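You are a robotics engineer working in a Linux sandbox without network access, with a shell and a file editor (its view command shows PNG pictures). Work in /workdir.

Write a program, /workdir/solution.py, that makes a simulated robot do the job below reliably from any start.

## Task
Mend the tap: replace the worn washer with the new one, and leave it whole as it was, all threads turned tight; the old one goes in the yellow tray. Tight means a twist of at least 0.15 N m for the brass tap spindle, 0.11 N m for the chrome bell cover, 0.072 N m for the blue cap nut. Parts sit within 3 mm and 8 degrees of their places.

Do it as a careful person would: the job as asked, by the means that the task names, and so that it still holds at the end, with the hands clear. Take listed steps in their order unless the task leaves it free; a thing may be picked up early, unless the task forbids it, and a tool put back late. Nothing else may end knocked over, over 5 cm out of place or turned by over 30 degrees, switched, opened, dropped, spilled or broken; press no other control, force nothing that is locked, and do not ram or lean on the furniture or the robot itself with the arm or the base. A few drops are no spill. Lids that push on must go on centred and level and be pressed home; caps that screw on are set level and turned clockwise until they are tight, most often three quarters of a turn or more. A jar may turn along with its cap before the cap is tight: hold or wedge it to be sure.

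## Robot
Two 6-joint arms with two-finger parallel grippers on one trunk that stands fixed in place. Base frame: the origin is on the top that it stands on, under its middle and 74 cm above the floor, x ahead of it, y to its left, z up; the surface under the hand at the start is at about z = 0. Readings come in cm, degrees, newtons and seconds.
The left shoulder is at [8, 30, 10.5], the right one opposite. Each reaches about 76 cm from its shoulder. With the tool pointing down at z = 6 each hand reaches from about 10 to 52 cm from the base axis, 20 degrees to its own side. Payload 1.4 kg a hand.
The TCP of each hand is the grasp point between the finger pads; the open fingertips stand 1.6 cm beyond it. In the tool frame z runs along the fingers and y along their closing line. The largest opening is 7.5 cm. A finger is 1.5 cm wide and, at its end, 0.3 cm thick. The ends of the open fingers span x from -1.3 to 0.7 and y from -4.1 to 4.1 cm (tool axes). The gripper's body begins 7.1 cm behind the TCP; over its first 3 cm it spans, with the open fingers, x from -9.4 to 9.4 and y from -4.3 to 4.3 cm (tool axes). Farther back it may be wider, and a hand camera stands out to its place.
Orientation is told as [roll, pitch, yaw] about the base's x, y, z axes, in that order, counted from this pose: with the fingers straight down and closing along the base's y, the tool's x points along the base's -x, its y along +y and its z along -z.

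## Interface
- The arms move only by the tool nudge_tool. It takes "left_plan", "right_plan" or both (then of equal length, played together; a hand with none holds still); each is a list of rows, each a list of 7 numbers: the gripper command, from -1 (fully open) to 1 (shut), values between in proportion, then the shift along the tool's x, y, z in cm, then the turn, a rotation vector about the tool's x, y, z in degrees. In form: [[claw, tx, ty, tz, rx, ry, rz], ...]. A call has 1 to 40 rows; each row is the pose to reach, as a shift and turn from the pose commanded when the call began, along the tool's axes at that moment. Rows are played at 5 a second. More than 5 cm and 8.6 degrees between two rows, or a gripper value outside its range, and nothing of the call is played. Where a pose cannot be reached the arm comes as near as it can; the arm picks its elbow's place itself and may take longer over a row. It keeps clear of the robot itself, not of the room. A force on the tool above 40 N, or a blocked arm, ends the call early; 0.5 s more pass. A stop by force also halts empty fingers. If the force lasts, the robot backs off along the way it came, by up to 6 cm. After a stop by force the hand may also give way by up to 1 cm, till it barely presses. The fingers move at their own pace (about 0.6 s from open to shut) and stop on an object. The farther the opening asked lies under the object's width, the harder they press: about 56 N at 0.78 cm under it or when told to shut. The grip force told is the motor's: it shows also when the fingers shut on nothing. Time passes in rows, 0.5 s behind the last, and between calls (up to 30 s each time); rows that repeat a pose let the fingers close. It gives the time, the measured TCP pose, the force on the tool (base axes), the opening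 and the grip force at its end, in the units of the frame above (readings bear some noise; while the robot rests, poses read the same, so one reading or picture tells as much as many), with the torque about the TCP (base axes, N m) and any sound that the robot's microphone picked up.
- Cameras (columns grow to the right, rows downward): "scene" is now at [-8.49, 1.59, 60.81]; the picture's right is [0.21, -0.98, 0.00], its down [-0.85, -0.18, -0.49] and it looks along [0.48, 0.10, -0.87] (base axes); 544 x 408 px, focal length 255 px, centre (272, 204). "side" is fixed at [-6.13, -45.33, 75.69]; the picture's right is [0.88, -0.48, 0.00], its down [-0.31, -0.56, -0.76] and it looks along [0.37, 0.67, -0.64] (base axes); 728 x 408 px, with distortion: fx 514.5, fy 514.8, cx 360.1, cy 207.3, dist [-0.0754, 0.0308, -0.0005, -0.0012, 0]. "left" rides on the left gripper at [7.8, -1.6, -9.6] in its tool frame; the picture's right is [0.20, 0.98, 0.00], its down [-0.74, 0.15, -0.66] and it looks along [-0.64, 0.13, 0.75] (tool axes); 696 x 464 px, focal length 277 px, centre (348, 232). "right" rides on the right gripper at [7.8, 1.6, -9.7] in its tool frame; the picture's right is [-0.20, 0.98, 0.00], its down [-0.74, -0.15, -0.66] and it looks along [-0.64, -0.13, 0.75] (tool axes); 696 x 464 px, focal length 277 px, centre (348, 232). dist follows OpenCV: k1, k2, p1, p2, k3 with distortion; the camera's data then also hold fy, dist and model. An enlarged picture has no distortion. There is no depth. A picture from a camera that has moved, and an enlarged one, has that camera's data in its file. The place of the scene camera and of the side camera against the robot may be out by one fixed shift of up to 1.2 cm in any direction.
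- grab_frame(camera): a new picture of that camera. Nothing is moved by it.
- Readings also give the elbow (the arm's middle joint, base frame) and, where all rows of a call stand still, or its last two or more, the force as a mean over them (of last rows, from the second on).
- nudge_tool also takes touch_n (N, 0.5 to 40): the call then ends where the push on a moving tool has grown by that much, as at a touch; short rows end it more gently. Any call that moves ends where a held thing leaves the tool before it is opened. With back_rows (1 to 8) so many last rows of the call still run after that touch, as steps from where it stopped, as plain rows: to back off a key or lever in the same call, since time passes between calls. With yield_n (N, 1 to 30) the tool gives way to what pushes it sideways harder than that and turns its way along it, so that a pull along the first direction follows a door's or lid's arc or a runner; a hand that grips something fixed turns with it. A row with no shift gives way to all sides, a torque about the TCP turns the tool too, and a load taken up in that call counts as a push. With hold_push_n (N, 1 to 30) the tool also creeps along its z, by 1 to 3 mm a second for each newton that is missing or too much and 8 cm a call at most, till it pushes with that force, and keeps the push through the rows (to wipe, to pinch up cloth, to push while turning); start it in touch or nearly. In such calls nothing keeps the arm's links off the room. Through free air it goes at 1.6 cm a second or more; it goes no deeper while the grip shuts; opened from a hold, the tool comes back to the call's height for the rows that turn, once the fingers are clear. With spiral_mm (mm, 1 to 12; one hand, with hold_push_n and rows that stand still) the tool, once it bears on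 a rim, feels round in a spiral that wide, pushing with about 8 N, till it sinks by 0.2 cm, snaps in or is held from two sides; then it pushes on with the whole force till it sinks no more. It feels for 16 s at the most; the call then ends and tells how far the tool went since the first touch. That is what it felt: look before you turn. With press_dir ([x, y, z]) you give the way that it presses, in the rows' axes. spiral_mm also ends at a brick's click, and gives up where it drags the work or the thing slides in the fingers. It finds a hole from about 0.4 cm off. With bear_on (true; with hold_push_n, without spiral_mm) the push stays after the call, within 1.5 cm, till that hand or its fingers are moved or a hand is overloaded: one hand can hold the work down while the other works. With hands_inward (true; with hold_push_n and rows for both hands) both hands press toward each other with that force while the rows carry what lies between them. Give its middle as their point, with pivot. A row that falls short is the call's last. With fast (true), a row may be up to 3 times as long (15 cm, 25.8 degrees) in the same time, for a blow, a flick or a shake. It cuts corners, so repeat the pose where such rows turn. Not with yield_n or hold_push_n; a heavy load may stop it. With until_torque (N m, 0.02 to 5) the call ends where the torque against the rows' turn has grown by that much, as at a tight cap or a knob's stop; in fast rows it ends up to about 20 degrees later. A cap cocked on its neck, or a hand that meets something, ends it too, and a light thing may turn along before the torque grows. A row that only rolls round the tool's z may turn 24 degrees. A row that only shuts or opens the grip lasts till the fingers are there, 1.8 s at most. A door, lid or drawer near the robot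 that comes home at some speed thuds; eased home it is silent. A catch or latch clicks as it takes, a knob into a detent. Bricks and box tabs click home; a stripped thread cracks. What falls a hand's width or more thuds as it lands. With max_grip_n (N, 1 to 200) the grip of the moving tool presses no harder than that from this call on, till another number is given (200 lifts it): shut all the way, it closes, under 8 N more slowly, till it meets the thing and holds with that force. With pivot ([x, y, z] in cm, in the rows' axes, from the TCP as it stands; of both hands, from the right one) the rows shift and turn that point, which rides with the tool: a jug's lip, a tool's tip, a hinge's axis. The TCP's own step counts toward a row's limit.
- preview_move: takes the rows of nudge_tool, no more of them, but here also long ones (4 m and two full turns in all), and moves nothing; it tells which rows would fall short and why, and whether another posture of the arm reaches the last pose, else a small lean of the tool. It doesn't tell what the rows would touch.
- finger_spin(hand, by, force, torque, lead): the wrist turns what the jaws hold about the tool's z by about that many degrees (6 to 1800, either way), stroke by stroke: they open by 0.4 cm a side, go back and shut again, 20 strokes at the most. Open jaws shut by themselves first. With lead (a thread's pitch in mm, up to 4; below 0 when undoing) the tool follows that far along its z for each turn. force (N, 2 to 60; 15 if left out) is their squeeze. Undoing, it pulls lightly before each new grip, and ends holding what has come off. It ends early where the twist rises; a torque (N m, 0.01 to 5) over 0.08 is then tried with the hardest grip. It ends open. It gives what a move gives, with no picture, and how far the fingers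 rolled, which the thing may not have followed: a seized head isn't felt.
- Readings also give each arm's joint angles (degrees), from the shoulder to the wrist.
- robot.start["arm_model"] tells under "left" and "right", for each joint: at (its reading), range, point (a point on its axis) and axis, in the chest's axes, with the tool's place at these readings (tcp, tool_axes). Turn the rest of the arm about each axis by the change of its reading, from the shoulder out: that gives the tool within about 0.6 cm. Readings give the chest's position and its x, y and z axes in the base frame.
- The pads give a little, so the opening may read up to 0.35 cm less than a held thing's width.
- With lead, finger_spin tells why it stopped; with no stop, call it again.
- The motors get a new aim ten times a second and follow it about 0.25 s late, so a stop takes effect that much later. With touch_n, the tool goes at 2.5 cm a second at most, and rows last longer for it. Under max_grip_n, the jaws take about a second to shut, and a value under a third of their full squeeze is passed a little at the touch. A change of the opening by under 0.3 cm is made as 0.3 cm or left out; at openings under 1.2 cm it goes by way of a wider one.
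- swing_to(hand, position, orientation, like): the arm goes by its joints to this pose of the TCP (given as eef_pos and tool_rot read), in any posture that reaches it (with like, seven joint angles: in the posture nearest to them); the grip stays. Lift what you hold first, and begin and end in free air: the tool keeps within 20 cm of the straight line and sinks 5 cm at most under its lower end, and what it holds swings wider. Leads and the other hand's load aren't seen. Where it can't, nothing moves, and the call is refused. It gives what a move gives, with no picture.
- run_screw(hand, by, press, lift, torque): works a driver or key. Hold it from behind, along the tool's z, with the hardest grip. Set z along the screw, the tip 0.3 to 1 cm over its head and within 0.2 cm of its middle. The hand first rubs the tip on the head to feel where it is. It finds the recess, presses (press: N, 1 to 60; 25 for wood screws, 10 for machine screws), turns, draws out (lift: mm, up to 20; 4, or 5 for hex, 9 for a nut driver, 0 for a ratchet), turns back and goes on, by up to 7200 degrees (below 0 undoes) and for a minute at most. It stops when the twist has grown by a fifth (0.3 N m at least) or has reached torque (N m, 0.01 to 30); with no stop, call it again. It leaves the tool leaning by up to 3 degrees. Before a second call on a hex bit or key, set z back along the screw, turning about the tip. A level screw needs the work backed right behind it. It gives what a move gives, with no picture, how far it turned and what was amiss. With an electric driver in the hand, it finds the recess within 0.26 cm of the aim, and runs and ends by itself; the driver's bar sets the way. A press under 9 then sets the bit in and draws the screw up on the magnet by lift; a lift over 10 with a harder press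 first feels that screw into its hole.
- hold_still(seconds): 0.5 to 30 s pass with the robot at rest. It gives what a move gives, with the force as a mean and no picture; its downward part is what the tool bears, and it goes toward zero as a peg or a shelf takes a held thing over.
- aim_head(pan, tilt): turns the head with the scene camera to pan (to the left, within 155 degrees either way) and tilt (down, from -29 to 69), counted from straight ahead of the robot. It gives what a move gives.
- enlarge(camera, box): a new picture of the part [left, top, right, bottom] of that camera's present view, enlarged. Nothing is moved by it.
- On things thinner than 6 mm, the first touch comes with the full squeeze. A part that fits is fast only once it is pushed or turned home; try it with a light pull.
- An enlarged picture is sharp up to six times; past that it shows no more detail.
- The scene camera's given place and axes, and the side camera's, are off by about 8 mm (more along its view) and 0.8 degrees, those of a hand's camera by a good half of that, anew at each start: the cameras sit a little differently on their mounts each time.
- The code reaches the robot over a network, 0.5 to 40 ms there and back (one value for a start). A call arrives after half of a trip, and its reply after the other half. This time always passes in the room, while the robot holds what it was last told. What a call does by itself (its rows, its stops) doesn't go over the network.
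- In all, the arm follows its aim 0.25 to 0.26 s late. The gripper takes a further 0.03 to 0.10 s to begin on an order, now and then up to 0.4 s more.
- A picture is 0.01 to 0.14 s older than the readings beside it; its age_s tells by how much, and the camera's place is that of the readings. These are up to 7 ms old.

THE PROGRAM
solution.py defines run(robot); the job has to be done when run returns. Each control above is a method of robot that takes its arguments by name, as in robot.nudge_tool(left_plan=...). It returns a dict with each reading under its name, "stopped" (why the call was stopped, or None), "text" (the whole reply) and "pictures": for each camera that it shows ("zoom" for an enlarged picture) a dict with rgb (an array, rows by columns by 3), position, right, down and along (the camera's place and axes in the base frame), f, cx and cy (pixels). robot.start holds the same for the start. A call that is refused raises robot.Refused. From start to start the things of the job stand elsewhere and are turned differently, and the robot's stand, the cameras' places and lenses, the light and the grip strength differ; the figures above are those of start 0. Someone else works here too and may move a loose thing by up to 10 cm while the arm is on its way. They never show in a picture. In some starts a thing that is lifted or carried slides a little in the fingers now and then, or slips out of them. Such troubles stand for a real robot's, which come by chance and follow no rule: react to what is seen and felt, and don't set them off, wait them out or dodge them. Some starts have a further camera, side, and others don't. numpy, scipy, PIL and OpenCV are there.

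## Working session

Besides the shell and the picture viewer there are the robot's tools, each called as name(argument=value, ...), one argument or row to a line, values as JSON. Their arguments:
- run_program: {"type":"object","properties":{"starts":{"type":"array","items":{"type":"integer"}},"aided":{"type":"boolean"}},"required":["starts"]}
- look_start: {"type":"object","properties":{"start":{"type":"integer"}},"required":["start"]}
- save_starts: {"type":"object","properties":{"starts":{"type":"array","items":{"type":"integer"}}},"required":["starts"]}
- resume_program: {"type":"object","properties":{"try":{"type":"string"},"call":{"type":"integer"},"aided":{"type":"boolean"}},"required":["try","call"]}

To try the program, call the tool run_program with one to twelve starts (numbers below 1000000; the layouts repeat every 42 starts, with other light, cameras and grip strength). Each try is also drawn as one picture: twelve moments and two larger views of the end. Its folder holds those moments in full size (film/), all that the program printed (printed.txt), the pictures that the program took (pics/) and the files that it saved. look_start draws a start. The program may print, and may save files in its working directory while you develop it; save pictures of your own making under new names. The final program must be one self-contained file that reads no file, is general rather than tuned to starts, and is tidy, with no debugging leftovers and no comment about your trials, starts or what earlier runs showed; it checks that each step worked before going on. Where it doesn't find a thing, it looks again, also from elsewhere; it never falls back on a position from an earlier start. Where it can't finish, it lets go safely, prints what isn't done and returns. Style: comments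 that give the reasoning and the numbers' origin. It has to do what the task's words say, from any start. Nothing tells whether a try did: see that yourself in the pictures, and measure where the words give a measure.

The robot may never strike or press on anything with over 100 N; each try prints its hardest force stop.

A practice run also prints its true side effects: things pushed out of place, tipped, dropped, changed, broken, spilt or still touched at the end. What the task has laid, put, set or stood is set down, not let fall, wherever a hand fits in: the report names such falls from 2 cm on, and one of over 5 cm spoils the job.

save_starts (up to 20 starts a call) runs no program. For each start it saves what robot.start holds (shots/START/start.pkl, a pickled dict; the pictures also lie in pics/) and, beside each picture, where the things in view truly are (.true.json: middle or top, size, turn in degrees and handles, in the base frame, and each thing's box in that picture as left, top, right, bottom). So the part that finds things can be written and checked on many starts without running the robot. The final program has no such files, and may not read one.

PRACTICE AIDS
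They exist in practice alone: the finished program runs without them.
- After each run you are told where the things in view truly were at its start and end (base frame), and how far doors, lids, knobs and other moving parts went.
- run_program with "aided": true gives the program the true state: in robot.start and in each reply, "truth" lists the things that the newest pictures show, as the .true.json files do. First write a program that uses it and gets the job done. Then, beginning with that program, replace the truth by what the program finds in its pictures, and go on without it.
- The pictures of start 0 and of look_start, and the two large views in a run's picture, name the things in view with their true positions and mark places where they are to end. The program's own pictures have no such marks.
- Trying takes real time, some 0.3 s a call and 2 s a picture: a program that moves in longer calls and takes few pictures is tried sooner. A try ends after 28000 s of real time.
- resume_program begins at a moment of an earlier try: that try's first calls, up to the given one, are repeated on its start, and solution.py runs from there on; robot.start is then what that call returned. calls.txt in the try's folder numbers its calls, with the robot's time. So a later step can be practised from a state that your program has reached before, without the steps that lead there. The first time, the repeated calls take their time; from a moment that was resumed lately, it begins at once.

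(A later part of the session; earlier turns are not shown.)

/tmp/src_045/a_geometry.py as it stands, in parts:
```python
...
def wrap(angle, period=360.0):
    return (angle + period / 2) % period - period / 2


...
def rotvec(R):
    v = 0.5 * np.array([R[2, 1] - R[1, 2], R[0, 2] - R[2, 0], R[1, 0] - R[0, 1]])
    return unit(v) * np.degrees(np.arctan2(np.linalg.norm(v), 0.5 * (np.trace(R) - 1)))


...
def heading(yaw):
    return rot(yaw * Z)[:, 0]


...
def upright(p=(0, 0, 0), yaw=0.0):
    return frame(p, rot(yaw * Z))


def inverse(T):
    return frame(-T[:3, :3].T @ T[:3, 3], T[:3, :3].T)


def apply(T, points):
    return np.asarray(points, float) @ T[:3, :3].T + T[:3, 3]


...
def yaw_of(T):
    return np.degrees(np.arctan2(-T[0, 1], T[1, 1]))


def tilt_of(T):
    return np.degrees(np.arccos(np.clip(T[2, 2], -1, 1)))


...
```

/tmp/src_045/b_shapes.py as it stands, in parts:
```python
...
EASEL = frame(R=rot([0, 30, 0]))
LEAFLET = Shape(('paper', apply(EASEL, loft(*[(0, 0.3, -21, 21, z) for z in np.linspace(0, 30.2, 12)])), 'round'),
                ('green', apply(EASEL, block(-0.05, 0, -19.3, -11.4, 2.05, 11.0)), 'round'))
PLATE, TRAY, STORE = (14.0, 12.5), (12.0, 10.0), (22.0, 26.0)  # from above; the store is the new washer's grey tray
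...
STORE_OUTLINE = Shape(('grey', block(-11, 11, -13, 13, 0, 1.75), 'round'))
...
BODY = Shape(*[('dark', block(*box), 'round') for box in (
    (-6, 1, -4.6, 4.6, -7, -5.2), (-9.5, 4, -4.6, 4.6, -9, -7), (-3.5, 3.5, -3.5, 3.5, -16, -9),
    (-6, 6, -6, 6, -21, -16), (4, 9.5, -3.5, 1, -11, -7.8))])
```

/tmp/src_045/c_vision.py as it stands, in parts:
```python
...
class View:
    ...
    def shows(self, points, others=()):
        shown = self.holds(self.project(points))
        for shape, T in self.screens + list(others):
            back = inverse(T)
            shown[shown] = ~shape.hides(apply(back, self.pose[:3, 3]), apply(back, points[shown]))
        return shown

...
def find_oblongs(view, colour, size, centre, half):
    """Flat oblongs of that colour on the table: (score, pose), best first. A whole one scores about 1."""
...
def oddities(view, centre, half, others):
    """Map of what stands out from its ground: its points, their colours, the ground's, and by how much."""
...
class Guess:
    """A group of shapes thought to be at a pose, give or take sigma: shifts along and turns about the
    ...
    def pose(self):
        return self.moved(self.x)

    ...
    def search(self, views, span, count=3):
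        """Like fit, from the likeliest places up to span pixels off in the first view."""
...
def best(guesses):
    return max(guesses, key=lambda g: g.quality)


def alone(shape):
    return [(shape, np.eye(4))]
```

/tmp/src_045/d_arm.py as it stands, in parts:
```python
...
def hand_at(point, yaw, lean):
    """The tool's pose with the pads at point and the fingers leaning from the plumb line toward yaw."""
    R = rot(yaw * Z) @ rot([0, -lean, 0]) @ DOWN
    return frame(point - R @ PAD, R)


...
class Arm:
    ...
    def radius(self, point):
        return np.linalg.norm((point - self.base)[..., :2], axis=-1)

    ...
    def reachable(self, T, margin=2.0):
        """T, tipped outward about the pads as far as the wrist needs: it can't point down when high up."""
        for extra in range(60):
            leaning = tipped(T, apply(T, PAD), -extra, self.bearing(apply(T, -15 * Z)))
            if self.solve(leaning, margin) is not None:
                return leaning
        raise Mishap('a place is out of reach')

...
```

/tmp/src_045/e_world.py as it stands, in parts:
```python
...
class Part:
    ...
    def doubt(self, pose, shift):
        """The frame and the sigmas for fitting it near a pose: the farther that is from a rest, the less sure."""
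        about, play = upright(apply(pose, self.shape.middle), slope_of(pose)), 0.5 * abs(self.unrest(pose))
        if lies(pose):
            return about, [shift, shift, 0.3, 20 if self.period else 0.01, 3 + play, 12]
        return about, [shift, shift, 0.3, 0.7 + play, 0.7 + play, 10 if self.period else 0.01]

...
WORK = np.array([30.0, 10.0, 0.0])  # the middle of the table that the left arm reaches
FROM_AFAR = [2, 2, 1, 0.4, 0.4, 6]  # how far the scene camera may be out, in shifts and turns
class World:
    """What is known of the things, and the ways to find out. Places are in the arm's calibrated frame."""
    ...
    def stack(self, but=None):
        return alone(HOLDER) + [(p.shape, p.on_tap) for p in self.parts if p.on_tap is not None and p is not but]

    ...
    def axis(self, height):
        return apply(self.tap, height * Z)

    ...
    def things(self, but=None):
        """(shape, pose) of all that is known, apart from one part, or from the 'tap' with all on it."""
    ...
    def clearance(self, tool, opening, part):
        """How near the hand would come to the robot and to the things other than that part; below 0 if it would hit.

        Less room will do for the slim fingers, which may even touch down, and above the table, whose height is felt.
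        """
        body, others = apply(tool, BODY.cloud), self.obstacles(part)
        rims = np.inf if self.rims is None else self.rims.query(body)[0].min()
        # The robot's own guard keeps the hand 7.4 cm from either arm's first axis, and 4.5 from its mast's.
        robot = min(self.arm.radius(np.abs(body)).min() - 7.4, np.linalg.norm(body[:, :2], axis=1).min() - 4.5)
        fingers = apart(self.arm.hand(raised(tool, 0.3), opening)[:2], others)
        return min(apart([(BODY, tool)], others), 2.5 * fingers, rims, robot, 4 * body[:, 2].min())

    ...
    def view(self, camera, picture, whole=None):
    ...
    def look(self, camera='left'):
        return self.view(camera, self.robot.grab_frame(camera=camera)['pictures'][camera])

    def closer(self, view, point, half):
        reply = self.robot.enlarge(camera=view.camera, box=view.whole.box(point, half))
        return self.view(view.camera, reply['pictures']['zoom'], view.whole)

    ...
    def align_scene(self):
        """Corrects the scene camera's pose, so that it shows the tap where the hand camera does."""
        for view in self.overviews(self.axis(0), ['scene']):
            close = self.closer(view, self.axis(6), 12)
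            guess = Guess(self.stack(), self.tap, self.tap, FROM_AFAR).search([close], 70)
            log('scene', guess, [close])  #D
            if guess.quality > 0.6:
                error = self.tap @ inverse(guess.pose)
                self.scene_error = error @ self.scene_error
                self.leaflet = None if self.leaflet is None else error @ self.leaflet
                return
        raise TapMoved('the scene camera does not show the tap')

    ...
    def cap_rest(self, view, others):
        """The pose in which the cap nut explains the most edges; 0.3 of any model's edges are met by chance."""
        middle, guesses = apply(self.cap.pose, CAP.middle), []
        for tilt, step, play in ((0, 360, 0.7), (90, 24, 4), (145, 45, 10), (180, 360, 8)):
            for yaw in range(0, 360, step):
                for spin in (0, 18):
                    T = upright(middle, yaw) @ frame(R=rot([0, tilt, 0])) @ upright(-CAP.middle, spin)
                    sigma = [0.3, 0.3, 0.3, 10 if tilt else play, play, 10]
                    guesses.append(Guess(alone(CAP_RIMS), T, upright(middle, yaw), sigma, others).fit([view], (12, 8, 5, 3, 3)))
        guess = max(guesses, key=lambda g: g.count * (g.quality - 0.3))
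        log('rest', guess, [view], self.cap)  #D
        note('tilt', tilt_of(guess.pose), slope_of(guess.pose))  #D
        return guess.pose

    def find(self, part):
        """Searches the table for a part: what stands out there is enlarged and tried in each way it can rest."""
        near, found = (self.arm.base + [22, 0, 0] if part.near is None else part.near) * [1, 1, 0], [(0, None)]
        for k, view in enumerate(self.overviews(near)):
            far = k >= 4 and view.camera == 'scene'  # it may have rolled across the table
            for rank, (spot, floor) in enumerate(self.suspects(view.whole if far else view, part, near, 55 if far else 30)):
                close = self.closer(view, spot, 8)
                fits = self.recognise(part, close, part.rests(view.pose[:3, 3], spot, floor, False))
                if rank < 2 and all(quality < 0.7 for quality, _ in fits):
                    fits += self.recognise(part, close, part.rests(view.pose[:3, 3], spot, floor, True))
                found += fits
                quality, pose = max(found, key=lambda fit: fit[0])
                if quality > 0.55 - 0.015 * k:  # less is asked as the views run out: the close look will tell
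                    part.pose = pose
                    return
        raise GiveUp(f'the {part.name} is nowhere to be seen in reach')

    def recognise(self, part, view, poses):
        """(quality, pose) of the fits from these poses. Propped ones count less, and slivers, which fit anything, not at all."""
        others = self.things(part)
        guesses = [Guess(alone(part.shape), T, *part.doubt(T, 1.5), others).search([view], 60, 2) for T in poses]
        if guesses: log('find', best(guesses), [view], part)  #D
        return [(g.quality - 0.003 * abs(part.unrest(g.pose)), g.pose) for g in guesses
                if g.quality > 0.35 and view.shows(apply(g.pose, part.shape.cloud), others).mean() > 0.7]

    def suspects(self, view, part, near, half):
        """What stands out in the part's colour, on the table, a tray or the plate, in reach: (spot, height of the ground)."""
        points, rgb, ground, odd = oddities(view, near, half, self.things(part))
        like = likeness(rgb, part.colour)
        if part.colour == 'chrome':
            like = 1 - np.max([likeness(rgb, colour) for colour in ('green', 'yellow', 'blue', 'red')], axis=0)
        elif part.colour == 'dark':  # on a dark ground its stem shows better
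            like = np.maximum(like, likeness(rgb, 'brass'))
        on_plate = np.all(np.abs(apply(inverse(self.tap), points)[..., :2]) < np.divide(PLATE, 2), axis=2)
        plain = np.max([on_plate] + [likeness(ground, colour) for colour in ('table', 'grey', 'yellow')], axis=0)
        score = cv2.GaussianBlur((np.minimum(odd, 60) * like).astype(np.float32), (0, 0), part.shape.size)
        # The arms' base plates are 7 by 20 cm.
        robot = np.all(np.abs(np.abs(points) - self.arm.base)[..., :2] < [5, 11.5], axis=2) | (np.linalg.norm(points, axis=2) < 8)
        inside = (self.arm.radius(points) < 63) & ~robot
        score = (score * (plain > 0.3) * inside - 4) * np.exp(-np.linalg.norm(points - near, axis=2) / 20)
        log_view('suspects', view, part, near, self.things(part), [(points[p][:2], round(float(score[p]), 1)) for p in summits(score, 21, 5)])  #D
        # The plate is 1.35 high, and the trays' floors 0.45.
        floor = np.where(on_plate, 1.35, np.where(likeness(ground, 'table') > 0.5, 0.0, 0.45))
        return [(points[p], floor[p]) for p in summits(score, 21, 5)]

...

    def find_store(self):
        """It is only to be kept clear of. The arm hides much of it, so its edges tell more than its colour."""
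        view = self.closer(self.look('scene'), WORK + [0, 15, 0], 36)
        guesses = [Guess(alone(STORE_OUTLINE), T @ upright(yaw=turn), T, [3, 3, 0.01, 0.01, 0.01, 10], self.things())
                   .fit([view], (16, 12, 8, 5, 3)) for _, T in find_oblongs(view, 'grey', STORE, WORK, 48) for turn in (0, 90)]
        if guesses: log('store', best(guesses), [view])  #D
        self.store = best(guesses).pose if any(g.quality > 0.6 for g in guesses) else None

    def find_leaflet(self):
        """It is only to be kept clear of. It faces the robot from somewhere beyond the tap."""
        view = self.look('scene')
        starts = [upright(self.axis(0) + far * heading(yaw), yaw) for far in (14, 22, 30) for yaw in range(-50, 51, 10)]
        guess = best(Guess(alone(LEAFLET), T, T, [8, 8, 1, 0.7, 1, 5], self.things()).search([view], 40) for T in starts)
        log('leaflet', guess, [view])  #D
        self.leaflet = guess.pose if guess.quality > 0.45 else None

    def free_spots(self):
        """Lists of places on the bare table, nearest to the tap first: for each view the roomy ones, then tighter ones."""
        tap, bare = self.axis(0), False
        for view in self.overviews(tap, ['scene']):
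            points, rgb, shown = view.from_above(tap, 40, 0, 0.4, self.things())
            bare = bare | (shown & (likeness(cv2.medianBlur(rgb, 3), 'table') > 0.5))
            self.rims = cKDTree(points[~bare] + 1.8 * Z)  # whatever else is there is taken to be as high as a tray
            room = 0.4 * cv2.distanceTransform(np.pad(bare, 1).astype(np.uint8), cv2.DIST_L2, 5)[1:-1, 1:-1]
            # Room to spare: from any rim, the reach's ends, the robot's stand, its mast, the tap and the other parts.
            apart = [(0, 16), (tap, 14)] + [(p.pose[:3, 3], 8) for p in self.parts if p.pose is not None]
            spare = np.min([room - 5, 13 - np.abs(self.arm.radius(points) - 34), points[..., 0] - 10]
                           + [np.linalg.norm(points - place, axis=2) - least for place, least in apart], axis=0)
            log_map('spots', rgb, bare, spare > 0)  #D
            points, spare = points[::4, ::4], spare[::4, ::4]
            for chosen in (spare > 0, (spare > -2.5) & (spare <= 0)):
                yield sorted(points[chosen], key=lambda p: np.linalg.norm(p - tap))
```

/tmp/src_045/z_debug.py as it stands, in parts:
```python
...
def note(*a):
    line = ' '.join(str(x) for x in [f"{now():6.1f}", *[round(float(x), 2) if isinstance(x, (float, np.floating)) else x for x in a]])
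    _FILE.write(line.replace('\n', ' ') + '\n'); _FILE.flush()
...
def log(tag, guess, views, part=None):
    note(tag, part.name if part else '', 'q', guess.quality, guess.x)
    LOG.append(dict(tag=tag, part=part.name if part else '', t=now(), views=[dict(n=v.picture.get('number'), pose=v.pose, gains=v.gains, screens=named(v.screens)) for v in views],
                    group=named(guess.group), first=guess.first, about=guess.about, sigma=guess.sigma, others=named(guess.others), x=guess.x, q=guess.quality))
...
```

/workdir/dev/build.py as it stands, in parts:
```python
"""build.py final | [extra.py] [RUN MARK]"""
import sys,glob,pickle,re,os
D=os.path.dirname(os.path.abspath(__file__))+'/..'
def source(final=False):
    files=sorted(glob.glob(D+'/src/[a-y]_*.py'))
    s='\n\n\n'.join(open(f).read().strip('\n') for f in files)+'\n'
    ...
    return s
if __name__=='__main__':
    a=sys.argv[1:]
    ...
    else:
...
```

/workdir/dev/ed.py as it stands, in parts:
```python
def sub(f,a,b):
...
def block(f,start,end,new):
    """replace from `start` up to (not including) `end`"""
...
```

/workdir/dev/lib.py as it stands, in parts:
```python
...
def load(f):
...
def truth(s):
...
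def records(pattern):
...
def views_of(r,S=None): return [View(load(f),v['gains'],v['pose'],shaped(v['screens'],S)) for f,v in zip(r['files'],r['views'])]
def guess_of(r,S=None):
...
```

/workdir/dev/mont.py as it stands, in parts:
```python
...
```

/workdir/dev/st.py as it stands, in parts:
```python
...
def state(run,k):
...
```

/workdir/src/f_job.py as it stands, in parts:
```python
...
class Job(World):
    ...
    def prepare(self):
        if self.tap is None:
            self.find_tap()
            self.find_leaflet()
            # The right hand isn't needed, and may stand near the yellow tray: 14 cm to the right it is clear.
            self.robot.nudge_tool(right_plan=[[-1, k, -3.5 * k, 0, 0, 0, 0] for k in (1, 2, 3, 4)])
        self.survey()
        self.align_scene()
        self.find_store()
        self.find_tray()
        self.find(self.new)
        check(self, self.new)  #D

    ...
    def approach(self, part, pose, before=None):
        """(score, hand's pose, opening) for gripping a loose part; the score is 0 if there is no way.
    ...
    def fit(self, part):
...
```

View /workdir/v/a.png

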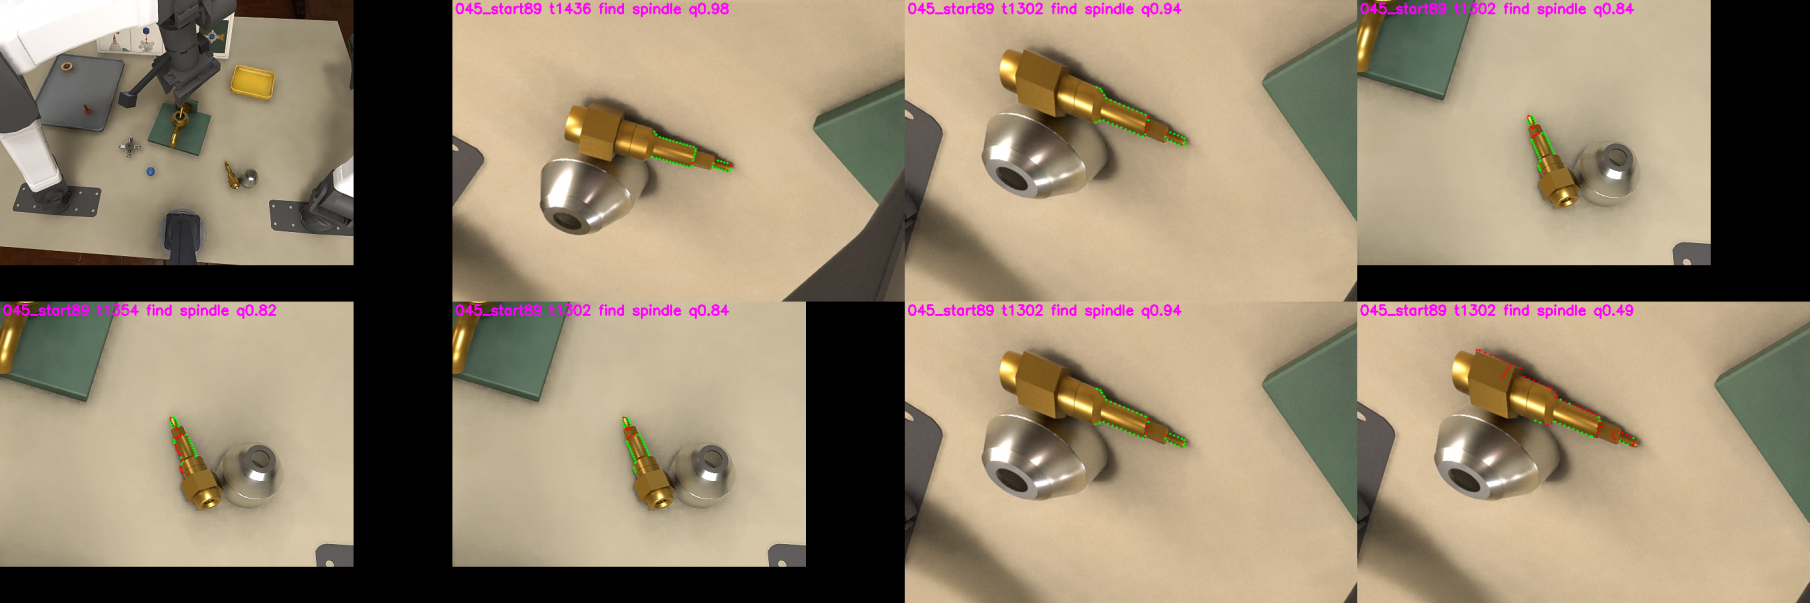

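```bash
cd /workdir && cat > dev/x5.py <<'E'

def plan(job, steps):
    arm = job.arm
    def probe(tag, poses):
        rows = []
        for T in poses:
            step = inverse(arm.sent) @ T
            rows.append([0.0, *map(float, step[:3, 3]), *map(float, rotvec(step[:3, :3]))])
        r = job.robot.preview_move(left_plan=rows)
        note(tag, r['text'][21:150])
        note('   ', [(k + 1, int(180 - tilt_of(T)), round(float(arm.radius(np.abs(apply(T, BODY.cloud))).min()), 1)) for k, T in enumerate(poses)][::2])
    for z in (6, 11, 16.5, 20):
        for lean, turn in ((-15, 0), (0, 90)):
            poses = []
            for r in np.arange(24, 6, -1.0):
                try: poses.append(arm.reachable(hand_at(arm.base + r * heading(-30) + z * Z, -30 + turn, lean)))
                except Mishap: break
            probe(f'z {z} {lean} {turn}', poses)
    return []
E
python3 dev/build.py dev/x5.py
```

```text
1956 lines
```

run_program(
  starts=[79],
  aided=true,
)

```text
start 79: the program ran to its end; ended at 2 s after 8 calls; force stops 0; side effects: none; picture: runs/046_start79/film.png
truly, at the start (base frame, cm): tap in its holder middle [40.3, 11.3, 3.6], turned -31.0 degrees; new washer middle [31.3, 37.6, 2.2], turned -88.0 degrees; chrome cross handle middle [40.4, 11.4, 12.7], turned -31.0 degrees; chrome bell cover middle [40.4, 11.4, 8.6], turned -31.0 degrees; blue cap nut middle [40.4, 11.4, 14.2], turned -31.0 degrees; canilla scrap top [38.5, -8.7, 0.4], turned -66.0 degrees; grey parts tray middle [38.1, 42.8, 0.9], turned -88.0 degrees; yellow tray middle [38.5, -8.7, 0.9], turned -66.0 degrees; tap leaflet middle [63.5, 14.5, 13.3], turned -90.0 degrees
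truly, at the end (base frame, cm): tap in its holder middle [40.3, 11.3, 3.6], turned -31.0 degrees; new washer middle [31.3, 37.6, 2.2], turned -88.0 degrees; chrome cross handle middle [40.4, 11.4, 12.7], turned -31.0 degrees; chrome bell cover middle [40.4, 11.4, 8.6], turned -31.0 degrees; blue cap nut middle [40.4, 11.4, 14.2], turned -31.0 degrees; canilla scrap top [38.5, -8.7, 0.4], turned -66.0 degrees; grey parts tray middle [38.1, 42.8, 0.9], turned -88.0 degrees; yellow tray middle [38.5, -8.7, 0.9], turned -66.0 degrees; tap leaflet middle [63.5, 14.5, 13.3], turned -90.0 degrees
The tap is mended.
```

```bash
cd /workdir && cut -c8-260 runs/046_start79/out.txt | tr -d ','
```

```text
z 6 -15 0 short: row 16 17 18 (row 16: the arm would meet the robot's body; short by 1.1 cm and 0.0 degrees; no clear posture reaches the
    [(1 14 17.2) (3 14 15.2) (5 14 13.2) (7 14 11.2) (9 14 9.2) (11 14 7.2) (13 14 5.2) (15 14 3.2) (17 14 1.2)]
z 6 0 90 short: row 13 14 15 16 17 18 (row 13: the arm would meet the robot's body; short by 0.5 cm and 0.0 degrees; no clear posture
    [(1 0 18.0) (3 0 16.0) (5 0 14.0) (7 0 12.0) (9 0 10.0) (11 0 8.0) (13 0 6.0) (15 0 4.0) (17 0 2.0)]
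z 11 -15 0 short: row 18 (row 18: the arm would meet the robot's body; short by 0.7 cm and 3.0 degrees; no clear posture reaches the last po
    [(1 12 16.8) (3 14 15.0) (5 14 13.2) (7 14 11.2) (9 14 9.2) (11 14 7.2) (13 14 5.2) (15 12 2.8) (17 5 0.2)]
z 11 0 90 short: row 15 16 (row 15: the arm would meet the robot's body; short by 1.1 cm and 2.0 degrees; no clear posture reaches the las
    [(1 0 18.0) (3 0 16.0) (5 0 14.0) (7 0 12.0) (9 0 10.0) (11 0 8.0) (13 0 6.0) (15 1 3.2)]
z 16.5 -15 0 
    [(1 1 14.2) (3 1 12.2) (5 1 10.2) (7 3 8.0) (9 5 5.6) (11 7 3.0) (13 11 0.3) (15 19 1.0) (17 28 0.2)]
z 16.5 0 90 
    [(1 1 17.2) (3 3 14.9) (5 4 12.5) (7 6 9.7) (9 8 6.6) (11 14 2.8)]
z 20 -15 0 
    [(1 10 12.5) (3 10 10.5) (5 12 8.1) (7 14 6.0) (9 17 3.5) (11 19 0.9) (13 25 0.3) (15 30 0.5) (17 39 0.1)]
z 20 0 90 
    [(1 10 13.9) (3 11 11.5) (5 14 8.8) (7 17 5.8) (9 21 2.5) (11 28 0.7)]
DONE
cpu 2.22
```

```bash
cd /workdir && cat > /tmp/e6.py <<'E'
import sys; sys.path.insert(0,'dev')
from ed import *
sub('e_world.py','''        # The robot's own guard keeps the hand 7.4 cm from either arm's first axis, and 4.5 from its mast's.
        robot = min(self.arm.radius(np.abs(body)).min() - 7.4, np.linalg.norm(body[:, :2], axis=1).min() - 4.5)
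''','''        # The robot's own guard keeps the hand 7.4 cm from the axes of its shoulders, 16 high, and 4.5 from its mast's.
        shoulders = np.maximum(self.arm.radius(np.abs(body)) - 7.4, body[:, 2] - 16)
        robot = min(shoulders.min(), np.linalg.norm(body[:, :2], axis=1).min() - 4.5)
''')
sub('e_world.py','''            far = k >= 4 and view.camera == 'scene'  # it may have rolled across the table
''','''            if k in (0, 2):
                self.see_parked(view)
            far = k >= 4 and view.camera == 'scene'  # it may have rolled across the table
''')
sub('e_world.py','''    def find(self, part):''','''    def see_parked(self, view):
        """Follows the loose parts that a falling one has knocked aside. The scene camera is good to about 1 cm."""
        for part in self.parts:
            if part.pose is not None:
                guess = Guess(alone(part.shape), part.pose, *part.doubt(part.pose, 4), self.things(part))
                close = self.closer(view, part.pose[:3, 3], 12)
                guess.search([close], 90)
                log('parked', guess, [close], part)  #D
                if guess.quality > 0.65 and np.linalg.norm(guess.x[:2]) > 1.5 and self.in_sight(part, guess.pose, close):
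                    part.pose = guess.pose

    def in_sight(self, part, pose, view):
        """Whether most of it would show; a sliver fits anything."""
        return view.shows(apply(pose, part.shape.cloud), self.things(part)).mean() > 0.7

    def find(self, part):''')
sub('e_world.py','''        """(quality, pose) of the fits from these poses. Propped ones count less, and slivers, which fit anything, not at all."""''','''        """(quality, pose) of the fits from these poses. Propped ones count less."""''')
sub('e_world.py','''                if g.quality > 0.35 and view.shows(apply(g.pose, part.shape.cloud), others).mean() > 0.7]''','''                if g.quality > 0.35 and self.in_sight(part, g.pose, view)]''')
sub('e_world.py','''        points, rgb, ground, odd = oddities(view, near, half, self.things(part))
''','''        # Chrome has no colour of its own, so the trays' rims have to be masked as well.
        points, rgb, ground, odd = oddities(view, near, half, (self.obstacles if part.colour == 'chrome' else self.things)(part))
''')
E
python3 /tmp/e6.py; cd dev; cat > /tmp/t1.py <<'E'
import sys; sys.path.insert(0,'/workdir/dev')
from st import *
# the handle near the base in 045_start91
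job=state('045_start91',10); job.held=None; p=job.handle
p.pose=job.tap@inverse(upright([28.8,16.3,0],-95))@upright([18,22.4,0],-5); p.on_tap=None
print(job.arm.radius(p.pose[:3,3]),job.approach(p,p.pose))
# the bell in 045_start89
job=state('045_start89',21); job.held=None
r=[r for r in records('045_start89') if r['tag']=='find' and r['t']>1297 and abs(r['q']-0.84)<0.01][0]
v=views_of(r)[0]; part=job.bell
g=Guess(alone(part.shape), part.pose, *part.doubt(part.pose, 4), job.things(part)).search([v],135); print(part.pose[:3,3],g.quality,g.x,g.pose[:3,3])
part.pose=g.pose; job.spindle.pose=guess_of(r).pose; print(job.approach(job.spindle,job.spindle.pose))
E
python3 /tmp/t1.py; grep -h "store" ../runs/045*/out.txt
```

```text
14.345752697644821 (np.float64(1.153235170710472), array([[-0.77, -0.64,  0.  , 17.98],
       [-0.64,  0.77,  0.  , 22.07],
       [ 0.  ,  0.  , -1.  ,  1.84],
       [ 0.  ,  0.  ,  0.  ,  1.  ]]), 5.0)
[ 14.27 -12.34   0.21] 0.7842323651452282 [ 1.61 -2.6  -0.   -0.01 -0.03  0.  ] [ 15.31 -15.22   0.21]
(np.float64(1.5), array([[ -0.79,  -0.59,   0.14,  17.6 ],
       [ -0.58,   0.8 ,   0.1 , -10.73],
       [ -0.17,   0.  ,  -0.98,   1.79],
       [  0.  ,   0.  ,   0.  ,   1.  ]]), 4.2)
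  23.6 store  q 1.0 [ 0.36  0.62  0.   -0.    0.    1.58]
  24.1 store  q 0.31 [ 0.04  2.48 -0.   -0.    0.    9.63]
  23.9 store  q 0.59 [-0.26 -0.82  0.    0.    0.    8.51]
  24.1 store  q 0.03 [ 0.02 -0.   -0.   -0.    0.   -0.08]
  23.9 store  q 0.57 [ 1.34  0.03 -0.   -0.    0.   -2.26]
  23.7 store  q 0.83 [-0.01 -0.36  0.    0.   -0.   -1.37]
  24.4 store  q 0.57 [ 1.24 -0.67  0.    0.   -0.   -5.68]
  25.0 store  q 0.66 [ 0.48 -0.43  0.   -0.   -0.   -0.03]
```

```bash
cd /workdir && python3 dev/lib.py 4 0.7 '045*:store'
```

```text
8
```

View /workdir/v/a.png

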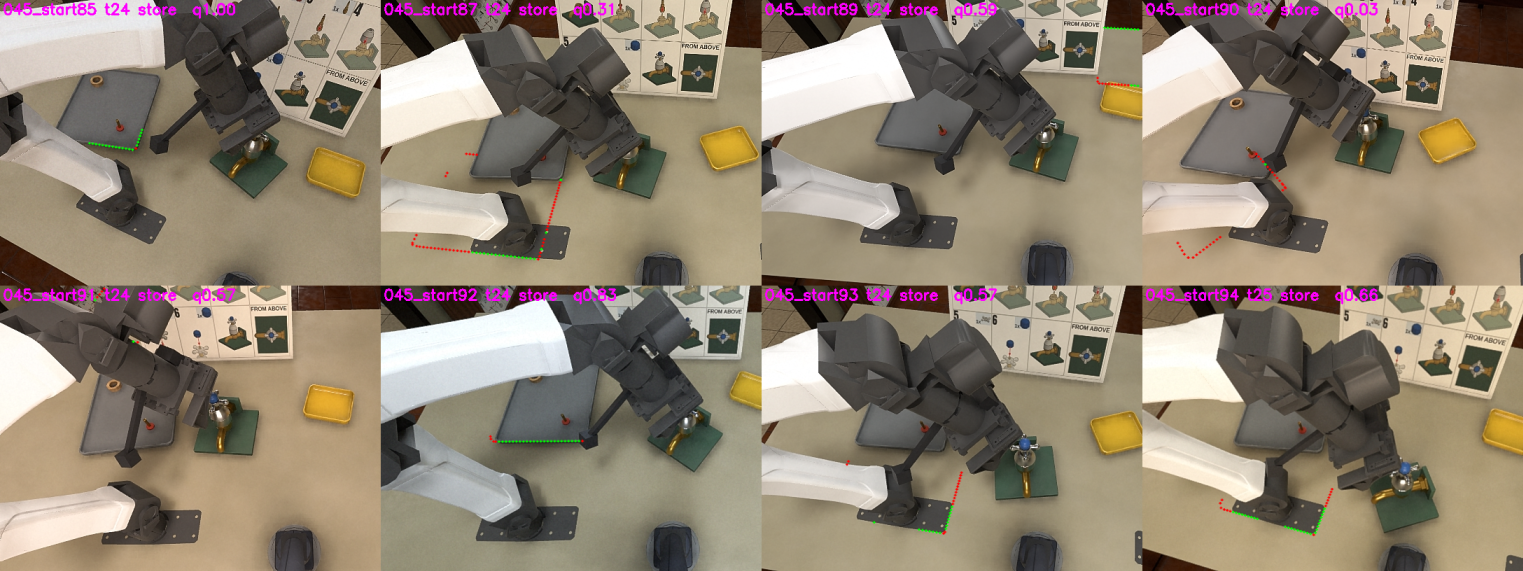

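```bash
cd /workdir && cat > /tmp/e7.py <<'E'
import sys; sys.path.insert(0,'dev')
from ed import *
block('e_world.py','    def find_store(self):','    def free_spots','''    def find_store(self, view):
        """It is only to be kept clear of. The arm hides much of it, so its edges tell more than its colour."""
        for _, T in find_oblongs(view, 'grey', STORE, WORK + [0, 20, 0], 32)[:1]:
            guess = best(Guess(alone(STORE_OUTLINE), T @ upright(yaw=turn), T, [3, 3, 0.01, 0.01, 0.01, 10], self.things())
                         .fit([view], (12, 8, 5, 3, 3)) for turn in (0, 90))
            log('store', guess, [view])  #D
            self.store = guess.pose if guess.quality > 0.65 else None

    def find_leaflet(self, view):
        """It too is only to be kept clear of. It faces the robot from somewhere beyond the tap."""
        starts = [upright(self.axis(0) + far * heading(yaw), yaw) for far in (14, 22, 30) for yaw in range(-50, 51, 10)]
        guess = best(Guess(alone(LEAFLET), T, T, [8, 8, 1, 0.7, 1, 5], self.things()).search([view], 40) for T in starts)
        log('leaflet', guess, [view])  #D
        self.leaflet = guess.pose if guess.quality > 0.45 else None

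''')
sub('f_job.py','''            self.find_leaflet()
''','''            view = self.look('scene')
            self.find_store(view)
            self.find_leaflet(view)
''')
sub('f_job.py','''        self.find_store()
''','')
sub('e_world.py','''                self.leaflet = None if self.leaflet is None else error @ self.leaflet
''','''                self.leaflet, self.store = (None if T is None else error @ T for T in (self.leaflet, self.store))
''')
E
python3 /tmp/e7.py; cd dev; cat > evtray.py <<'E'
from lib import *
out=[]
for s in range(0,44):
    st=pickle.load(open(f'{D}/shots/{s}/start.pkl','rb')); t=truth(s)
    w=World(type('R',(),{'start':st})); v=w.view('scene',st['pictures']['scene'])
    h=t['tap in its holder']; c=t['blue cap nut']['centre']; H=upright([c[0],c[1],0],h['yaw'])
    g=Guess(w.stack(),H,H,FROM_AFAR).search([v],12); w.tap=upright(g.pose[:3,3]*[1,1,0],yaw_of(g.pose))
    w.find_store(v); x=t['grey parts tray']; w.find_leaflet(v); E=H@inverse(g.pose); l=t['tap leaflet']
    a='none' if w.store is None else f"{(E@w.store)[:3,3]-[*x['centre'][:2],0]} {wrap(yaw_of(E@w.store)-x['yaw'],180):.0f}"
    b='none' if w.leaflet is None else f"{np.round(apply(E@w.leaflet@EASEL,15*Z)[:2]-l['centre'][:2])}"
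    out.append(f'{s} {a} L{b}')
for k in range(0,44,2): print(out[k].ljust(50),out[k+1])
E
python3 evtray.py
```

```text
0 [-0.09  1.25 -0.14] 1 L[-3. -0.]                 1 [-0.53  0.11  0.23] 0 L[-3. -0.]
2 [-0.24 -0.18  0.54] -1 L[-2.  0.]                3 [ 0.13  0.15 -0.22] -0 L[-2. -0.]
4 [-0.42 -0.36  0.67] -0 L[-2. -0.]                5 [ 0.1   0.94 -0.9 ] 0 L[-0. -1.]
6 [ 0.87 -0.04  0.18] 1 L[-3. -0.]                 7 [-0.92 -0.16  0.69] -1 L[-2. -0.]
8 [-0.54 -0.21  0.73] -1 L[-3. -0.]                9 [-0.02  0.02  0.05] -0 L[-3. -0.]
10 none L[-3. -0.]                                 11 none L[-2. -0.]
12 [-0.13 -0.45  0.65] -1 L[-3. -0.]               13 [-0.72 -0.41  0.82] -1 L[-1.  2.]
14 none L[-2.  0.]                                 15 [-0.34 -0.28  0.63] -0 L[-3. -0.]
16 [-0.42 -0.05  0.43] -0 L[-3. -0.]               17 [ 0.24  0.18 -0.21] 1 L[-2. -0.]
18 [ 0.12  0.48 -0.1 ] -0 L[-3. -0.]               19 [ 0.05  0.2  -0.2 ] -0 L[-3. -0.]
20 none L[-2.  0.]                                 21 [ 0.01 -0.28  0.24] 0 L[-3. -0.]
22 [-0.22 -0.74  0.83] -3 L[-2. -0.]               23 [-0.59  0.12  0.13] 0 L[-3. -0.]
24 [-0.43 -0.04  0.24] 1 L[-3.  0.]                25 [1.31 1.59 0.53] -90 L[-2. -0.]
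26 [-0.74 -0.13  0.68] 0 L[-3.  0.]                27 [-0.56  0.15  0.  ] 0 L[-3.  0.]
28 [-2.62  1.53  1.01] 90 L[-3. -0.]               29 [-0.28 -0.62  0.87] 2 L[-2.  0.]
30 [-0.78 -0.14  0.47] -0 L[-3. -0.]               31 [ 0.67  1.65 -1.01] 1 L[ 3. -1.]
32 [-0.62 -0.22  0.7 ] 1 L[-3.  0.]                33 [ 0.74  0.56 -0.71] -0 L[-0. -1.]
34 [ 0.04  0.07 -0.04] 1 L[-3. -0.]                35 [-0.08  0.54 -0.62] 1 L[-3. -0.]
36 [-0.69  0.19  0.35] 1 L[-2. -0.]                37 none L[-2. -0.]
38 [-0.55  0.19  0.09] 0 L[-3. -0.]                39 [ 0.1  -0.01  0.32] -0 L[-2.  1.]
40 [0.09 1.33 1.12] -90 L[-3. -0.]                 41 [0.89 2.37 0.87] 90 L[-2. -0.]
42 none L[-2. -0.]                                 43 [-0.04  1.04 -0.61] 1 L[-3. -0.]
```

```bash
cd /workdir && cat > /tmp/e8.py <<'E'
import sys; sys.path.insert(0,'dev')
from ed import *
sub('e_world.py','''            guess = best(Guess(alone(STORE_OUTLINE), T @ upright(yaw=turn), T, [3, 3, 0.01, 0.01, 0.01, 10], self.things())
                         .fit([view], (12, 8, 5, 3, 3)) for turn in (0, 90))
''','''            starts = [T @ upright([x, y, 0], turn) for x in (-2, 2) for y in (-2, 2) for turn in (0, 90)]
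            guess = richest(Guess(alone(STORE_OUTLINE), start, T, [3, 3, 0.01, 0.01, 0.01, 10], self.things())
                            .fit([view], (12, 8, 5, 3, 3)) for start in starts)
''')
sub('e_world.py','guess = max(guesses, key=lambda g: g.count * (g.quality - 0.3))','guess = richest(guesses)')
sub('e_world.py','"""The pose in which the cap nut explains the most edges; 0.3 of any model\'s edges are met by chance."""','"""Fits the cap nut in each way it can rest."""')
sub('c_vision.py','''def alone(shape):''','''def richest(guesses):
    """The one that explains the most edges; 0.3 of any model's edges are met by chance."""
    return max(guesses, key=lambda g: g.count * (g.quality - 0.3))


def alone(shape):''')
E
python3 /tmp/e8.py; cd dev; python3 evtray.py | sed 's/L\[[^]]*\]//g'
```

```text
0 [ 0.16  0.94 -0.14] 3                  1 [-0.5   0.12  0.23] 0 
2 [-0.13 -0.18  0.54] -1                 3 [ 0.14  0.14 -0.22] -0 
4 [-0.5  -0.36  0.67] 0                  5 [ 0.11  0.95 -0.9 ] 0 
6 [ 0.17 -0.12  0.18] 0                  7 [-0.95 -0.17  0.69] -1 
8 [-0.49 -0.23  0.73] -1                 9 [-0.07 -0.01  0.05] -0 
10 [-2.48 -1.42  1.16] -1                11 [-0.18  0.95  0.16] 1 
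12 [-0.17 -0.44  0.65] -1                13 [1.45 0.3  0.82] 89 
14 [-0.96 -0.93  0.67] 4                 15 [-0.4  -0.25  0.63] -0 
16 [-0.4  -0.06  0.43] -0                17 [ 0.27  0.19 -0.21] 1 
18 [ 0.14  0.48 -0.1 ] -0                19 [-0.   0.2 -0.2] -1 
20 [-1.74  1.42  1.07] 89                21 [ 0.03 -0.29  0.24] 0 
22 [-0.16 -0.7   0.83] -3                23 [-0.62  0.12  0.13] 0 
24 [-0.53 -0.03  0.24] 1                 25 [-1.5   0.59  0.53] -4 
26 [-0.77 -0.12  0.68] 0                 27 [-0.55  0.15  0.  ] 0 
28 [-2.63  1.53  1.01] 90                29 [-1.31 -0.65  0.87] 2 
30 [-0.4  -0.15  0.47] -0                31 [ 0.48  1.59 -1.01] 2 
32 [-0.64 -0.22  0.7 ] 1                 33 [ 0.93  1.57 -0.71] -2 
34 [-0.    0.03 -0.04] 1                 35 [-0.02  0.54 -0.62] 1 
36 [-0.26  0.58  0.35] 4                 37 [-2.45  0.29 -0.11] 8 
38 [-0.59  0.2   0.09] 0                 39 [0.12 0.   0.32] -0 
40 [-1.52 -0.92  1.12] 0                 41 [0.93 2.39 0.87] 90 
42 none                                  43 [ 0.09  1.07 -0.61] 1 
```

```bash
cd /workdir; ls; wc -l src/*; ls dev
```

```text
dev
pics
runs
shots
solution.py
src
start0
v
   130 src/a_geometry.py
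   187 src/b_shapes.py
   273 src/c_vision.py
   176 src/d_arm.py
   482 src/e_world.py
   609 src/f_job.py
   100 src/z_debug.py
  1957 total
arm0.py
b2.py
b3.py
b4.py
b5.py
base.py
build.py
bundle.py
c1.py
calib.py
capopt.py
caprest.py
caprest2.py
crops.py
dbg.py
e1.py
e2.py
e3.py
e4.py
e5.py
e6.py
e7.py
ed.py
evfind.py
evloose.py
evtap.py
evtray.py
flip.py
he.pkl
k1.py
k2.py
kin.pkl
lib.py
loose.py
m1.py
m2.py
m3.py
mc.py
mc2.py
mc3.py
mk.py
model0.py
mont.py
ov.py
p0.py
p1.py
p3.py
p4.py
par.json
par2.json
r1.py
r2.py
r3.py
r4.py
r5.py
r6.py
r7.py
r8.py
reach.py
rect.py
room.py
room2.py
room3.py
s1.py
s2.py
s3.py
show.py
st.py
sum.py
susp.py
t1.py
t2.py
t3.py
vis.py
wb.py
x0.pkl
x1.py
x2.py
x3.py
x4.py
x5.py
```

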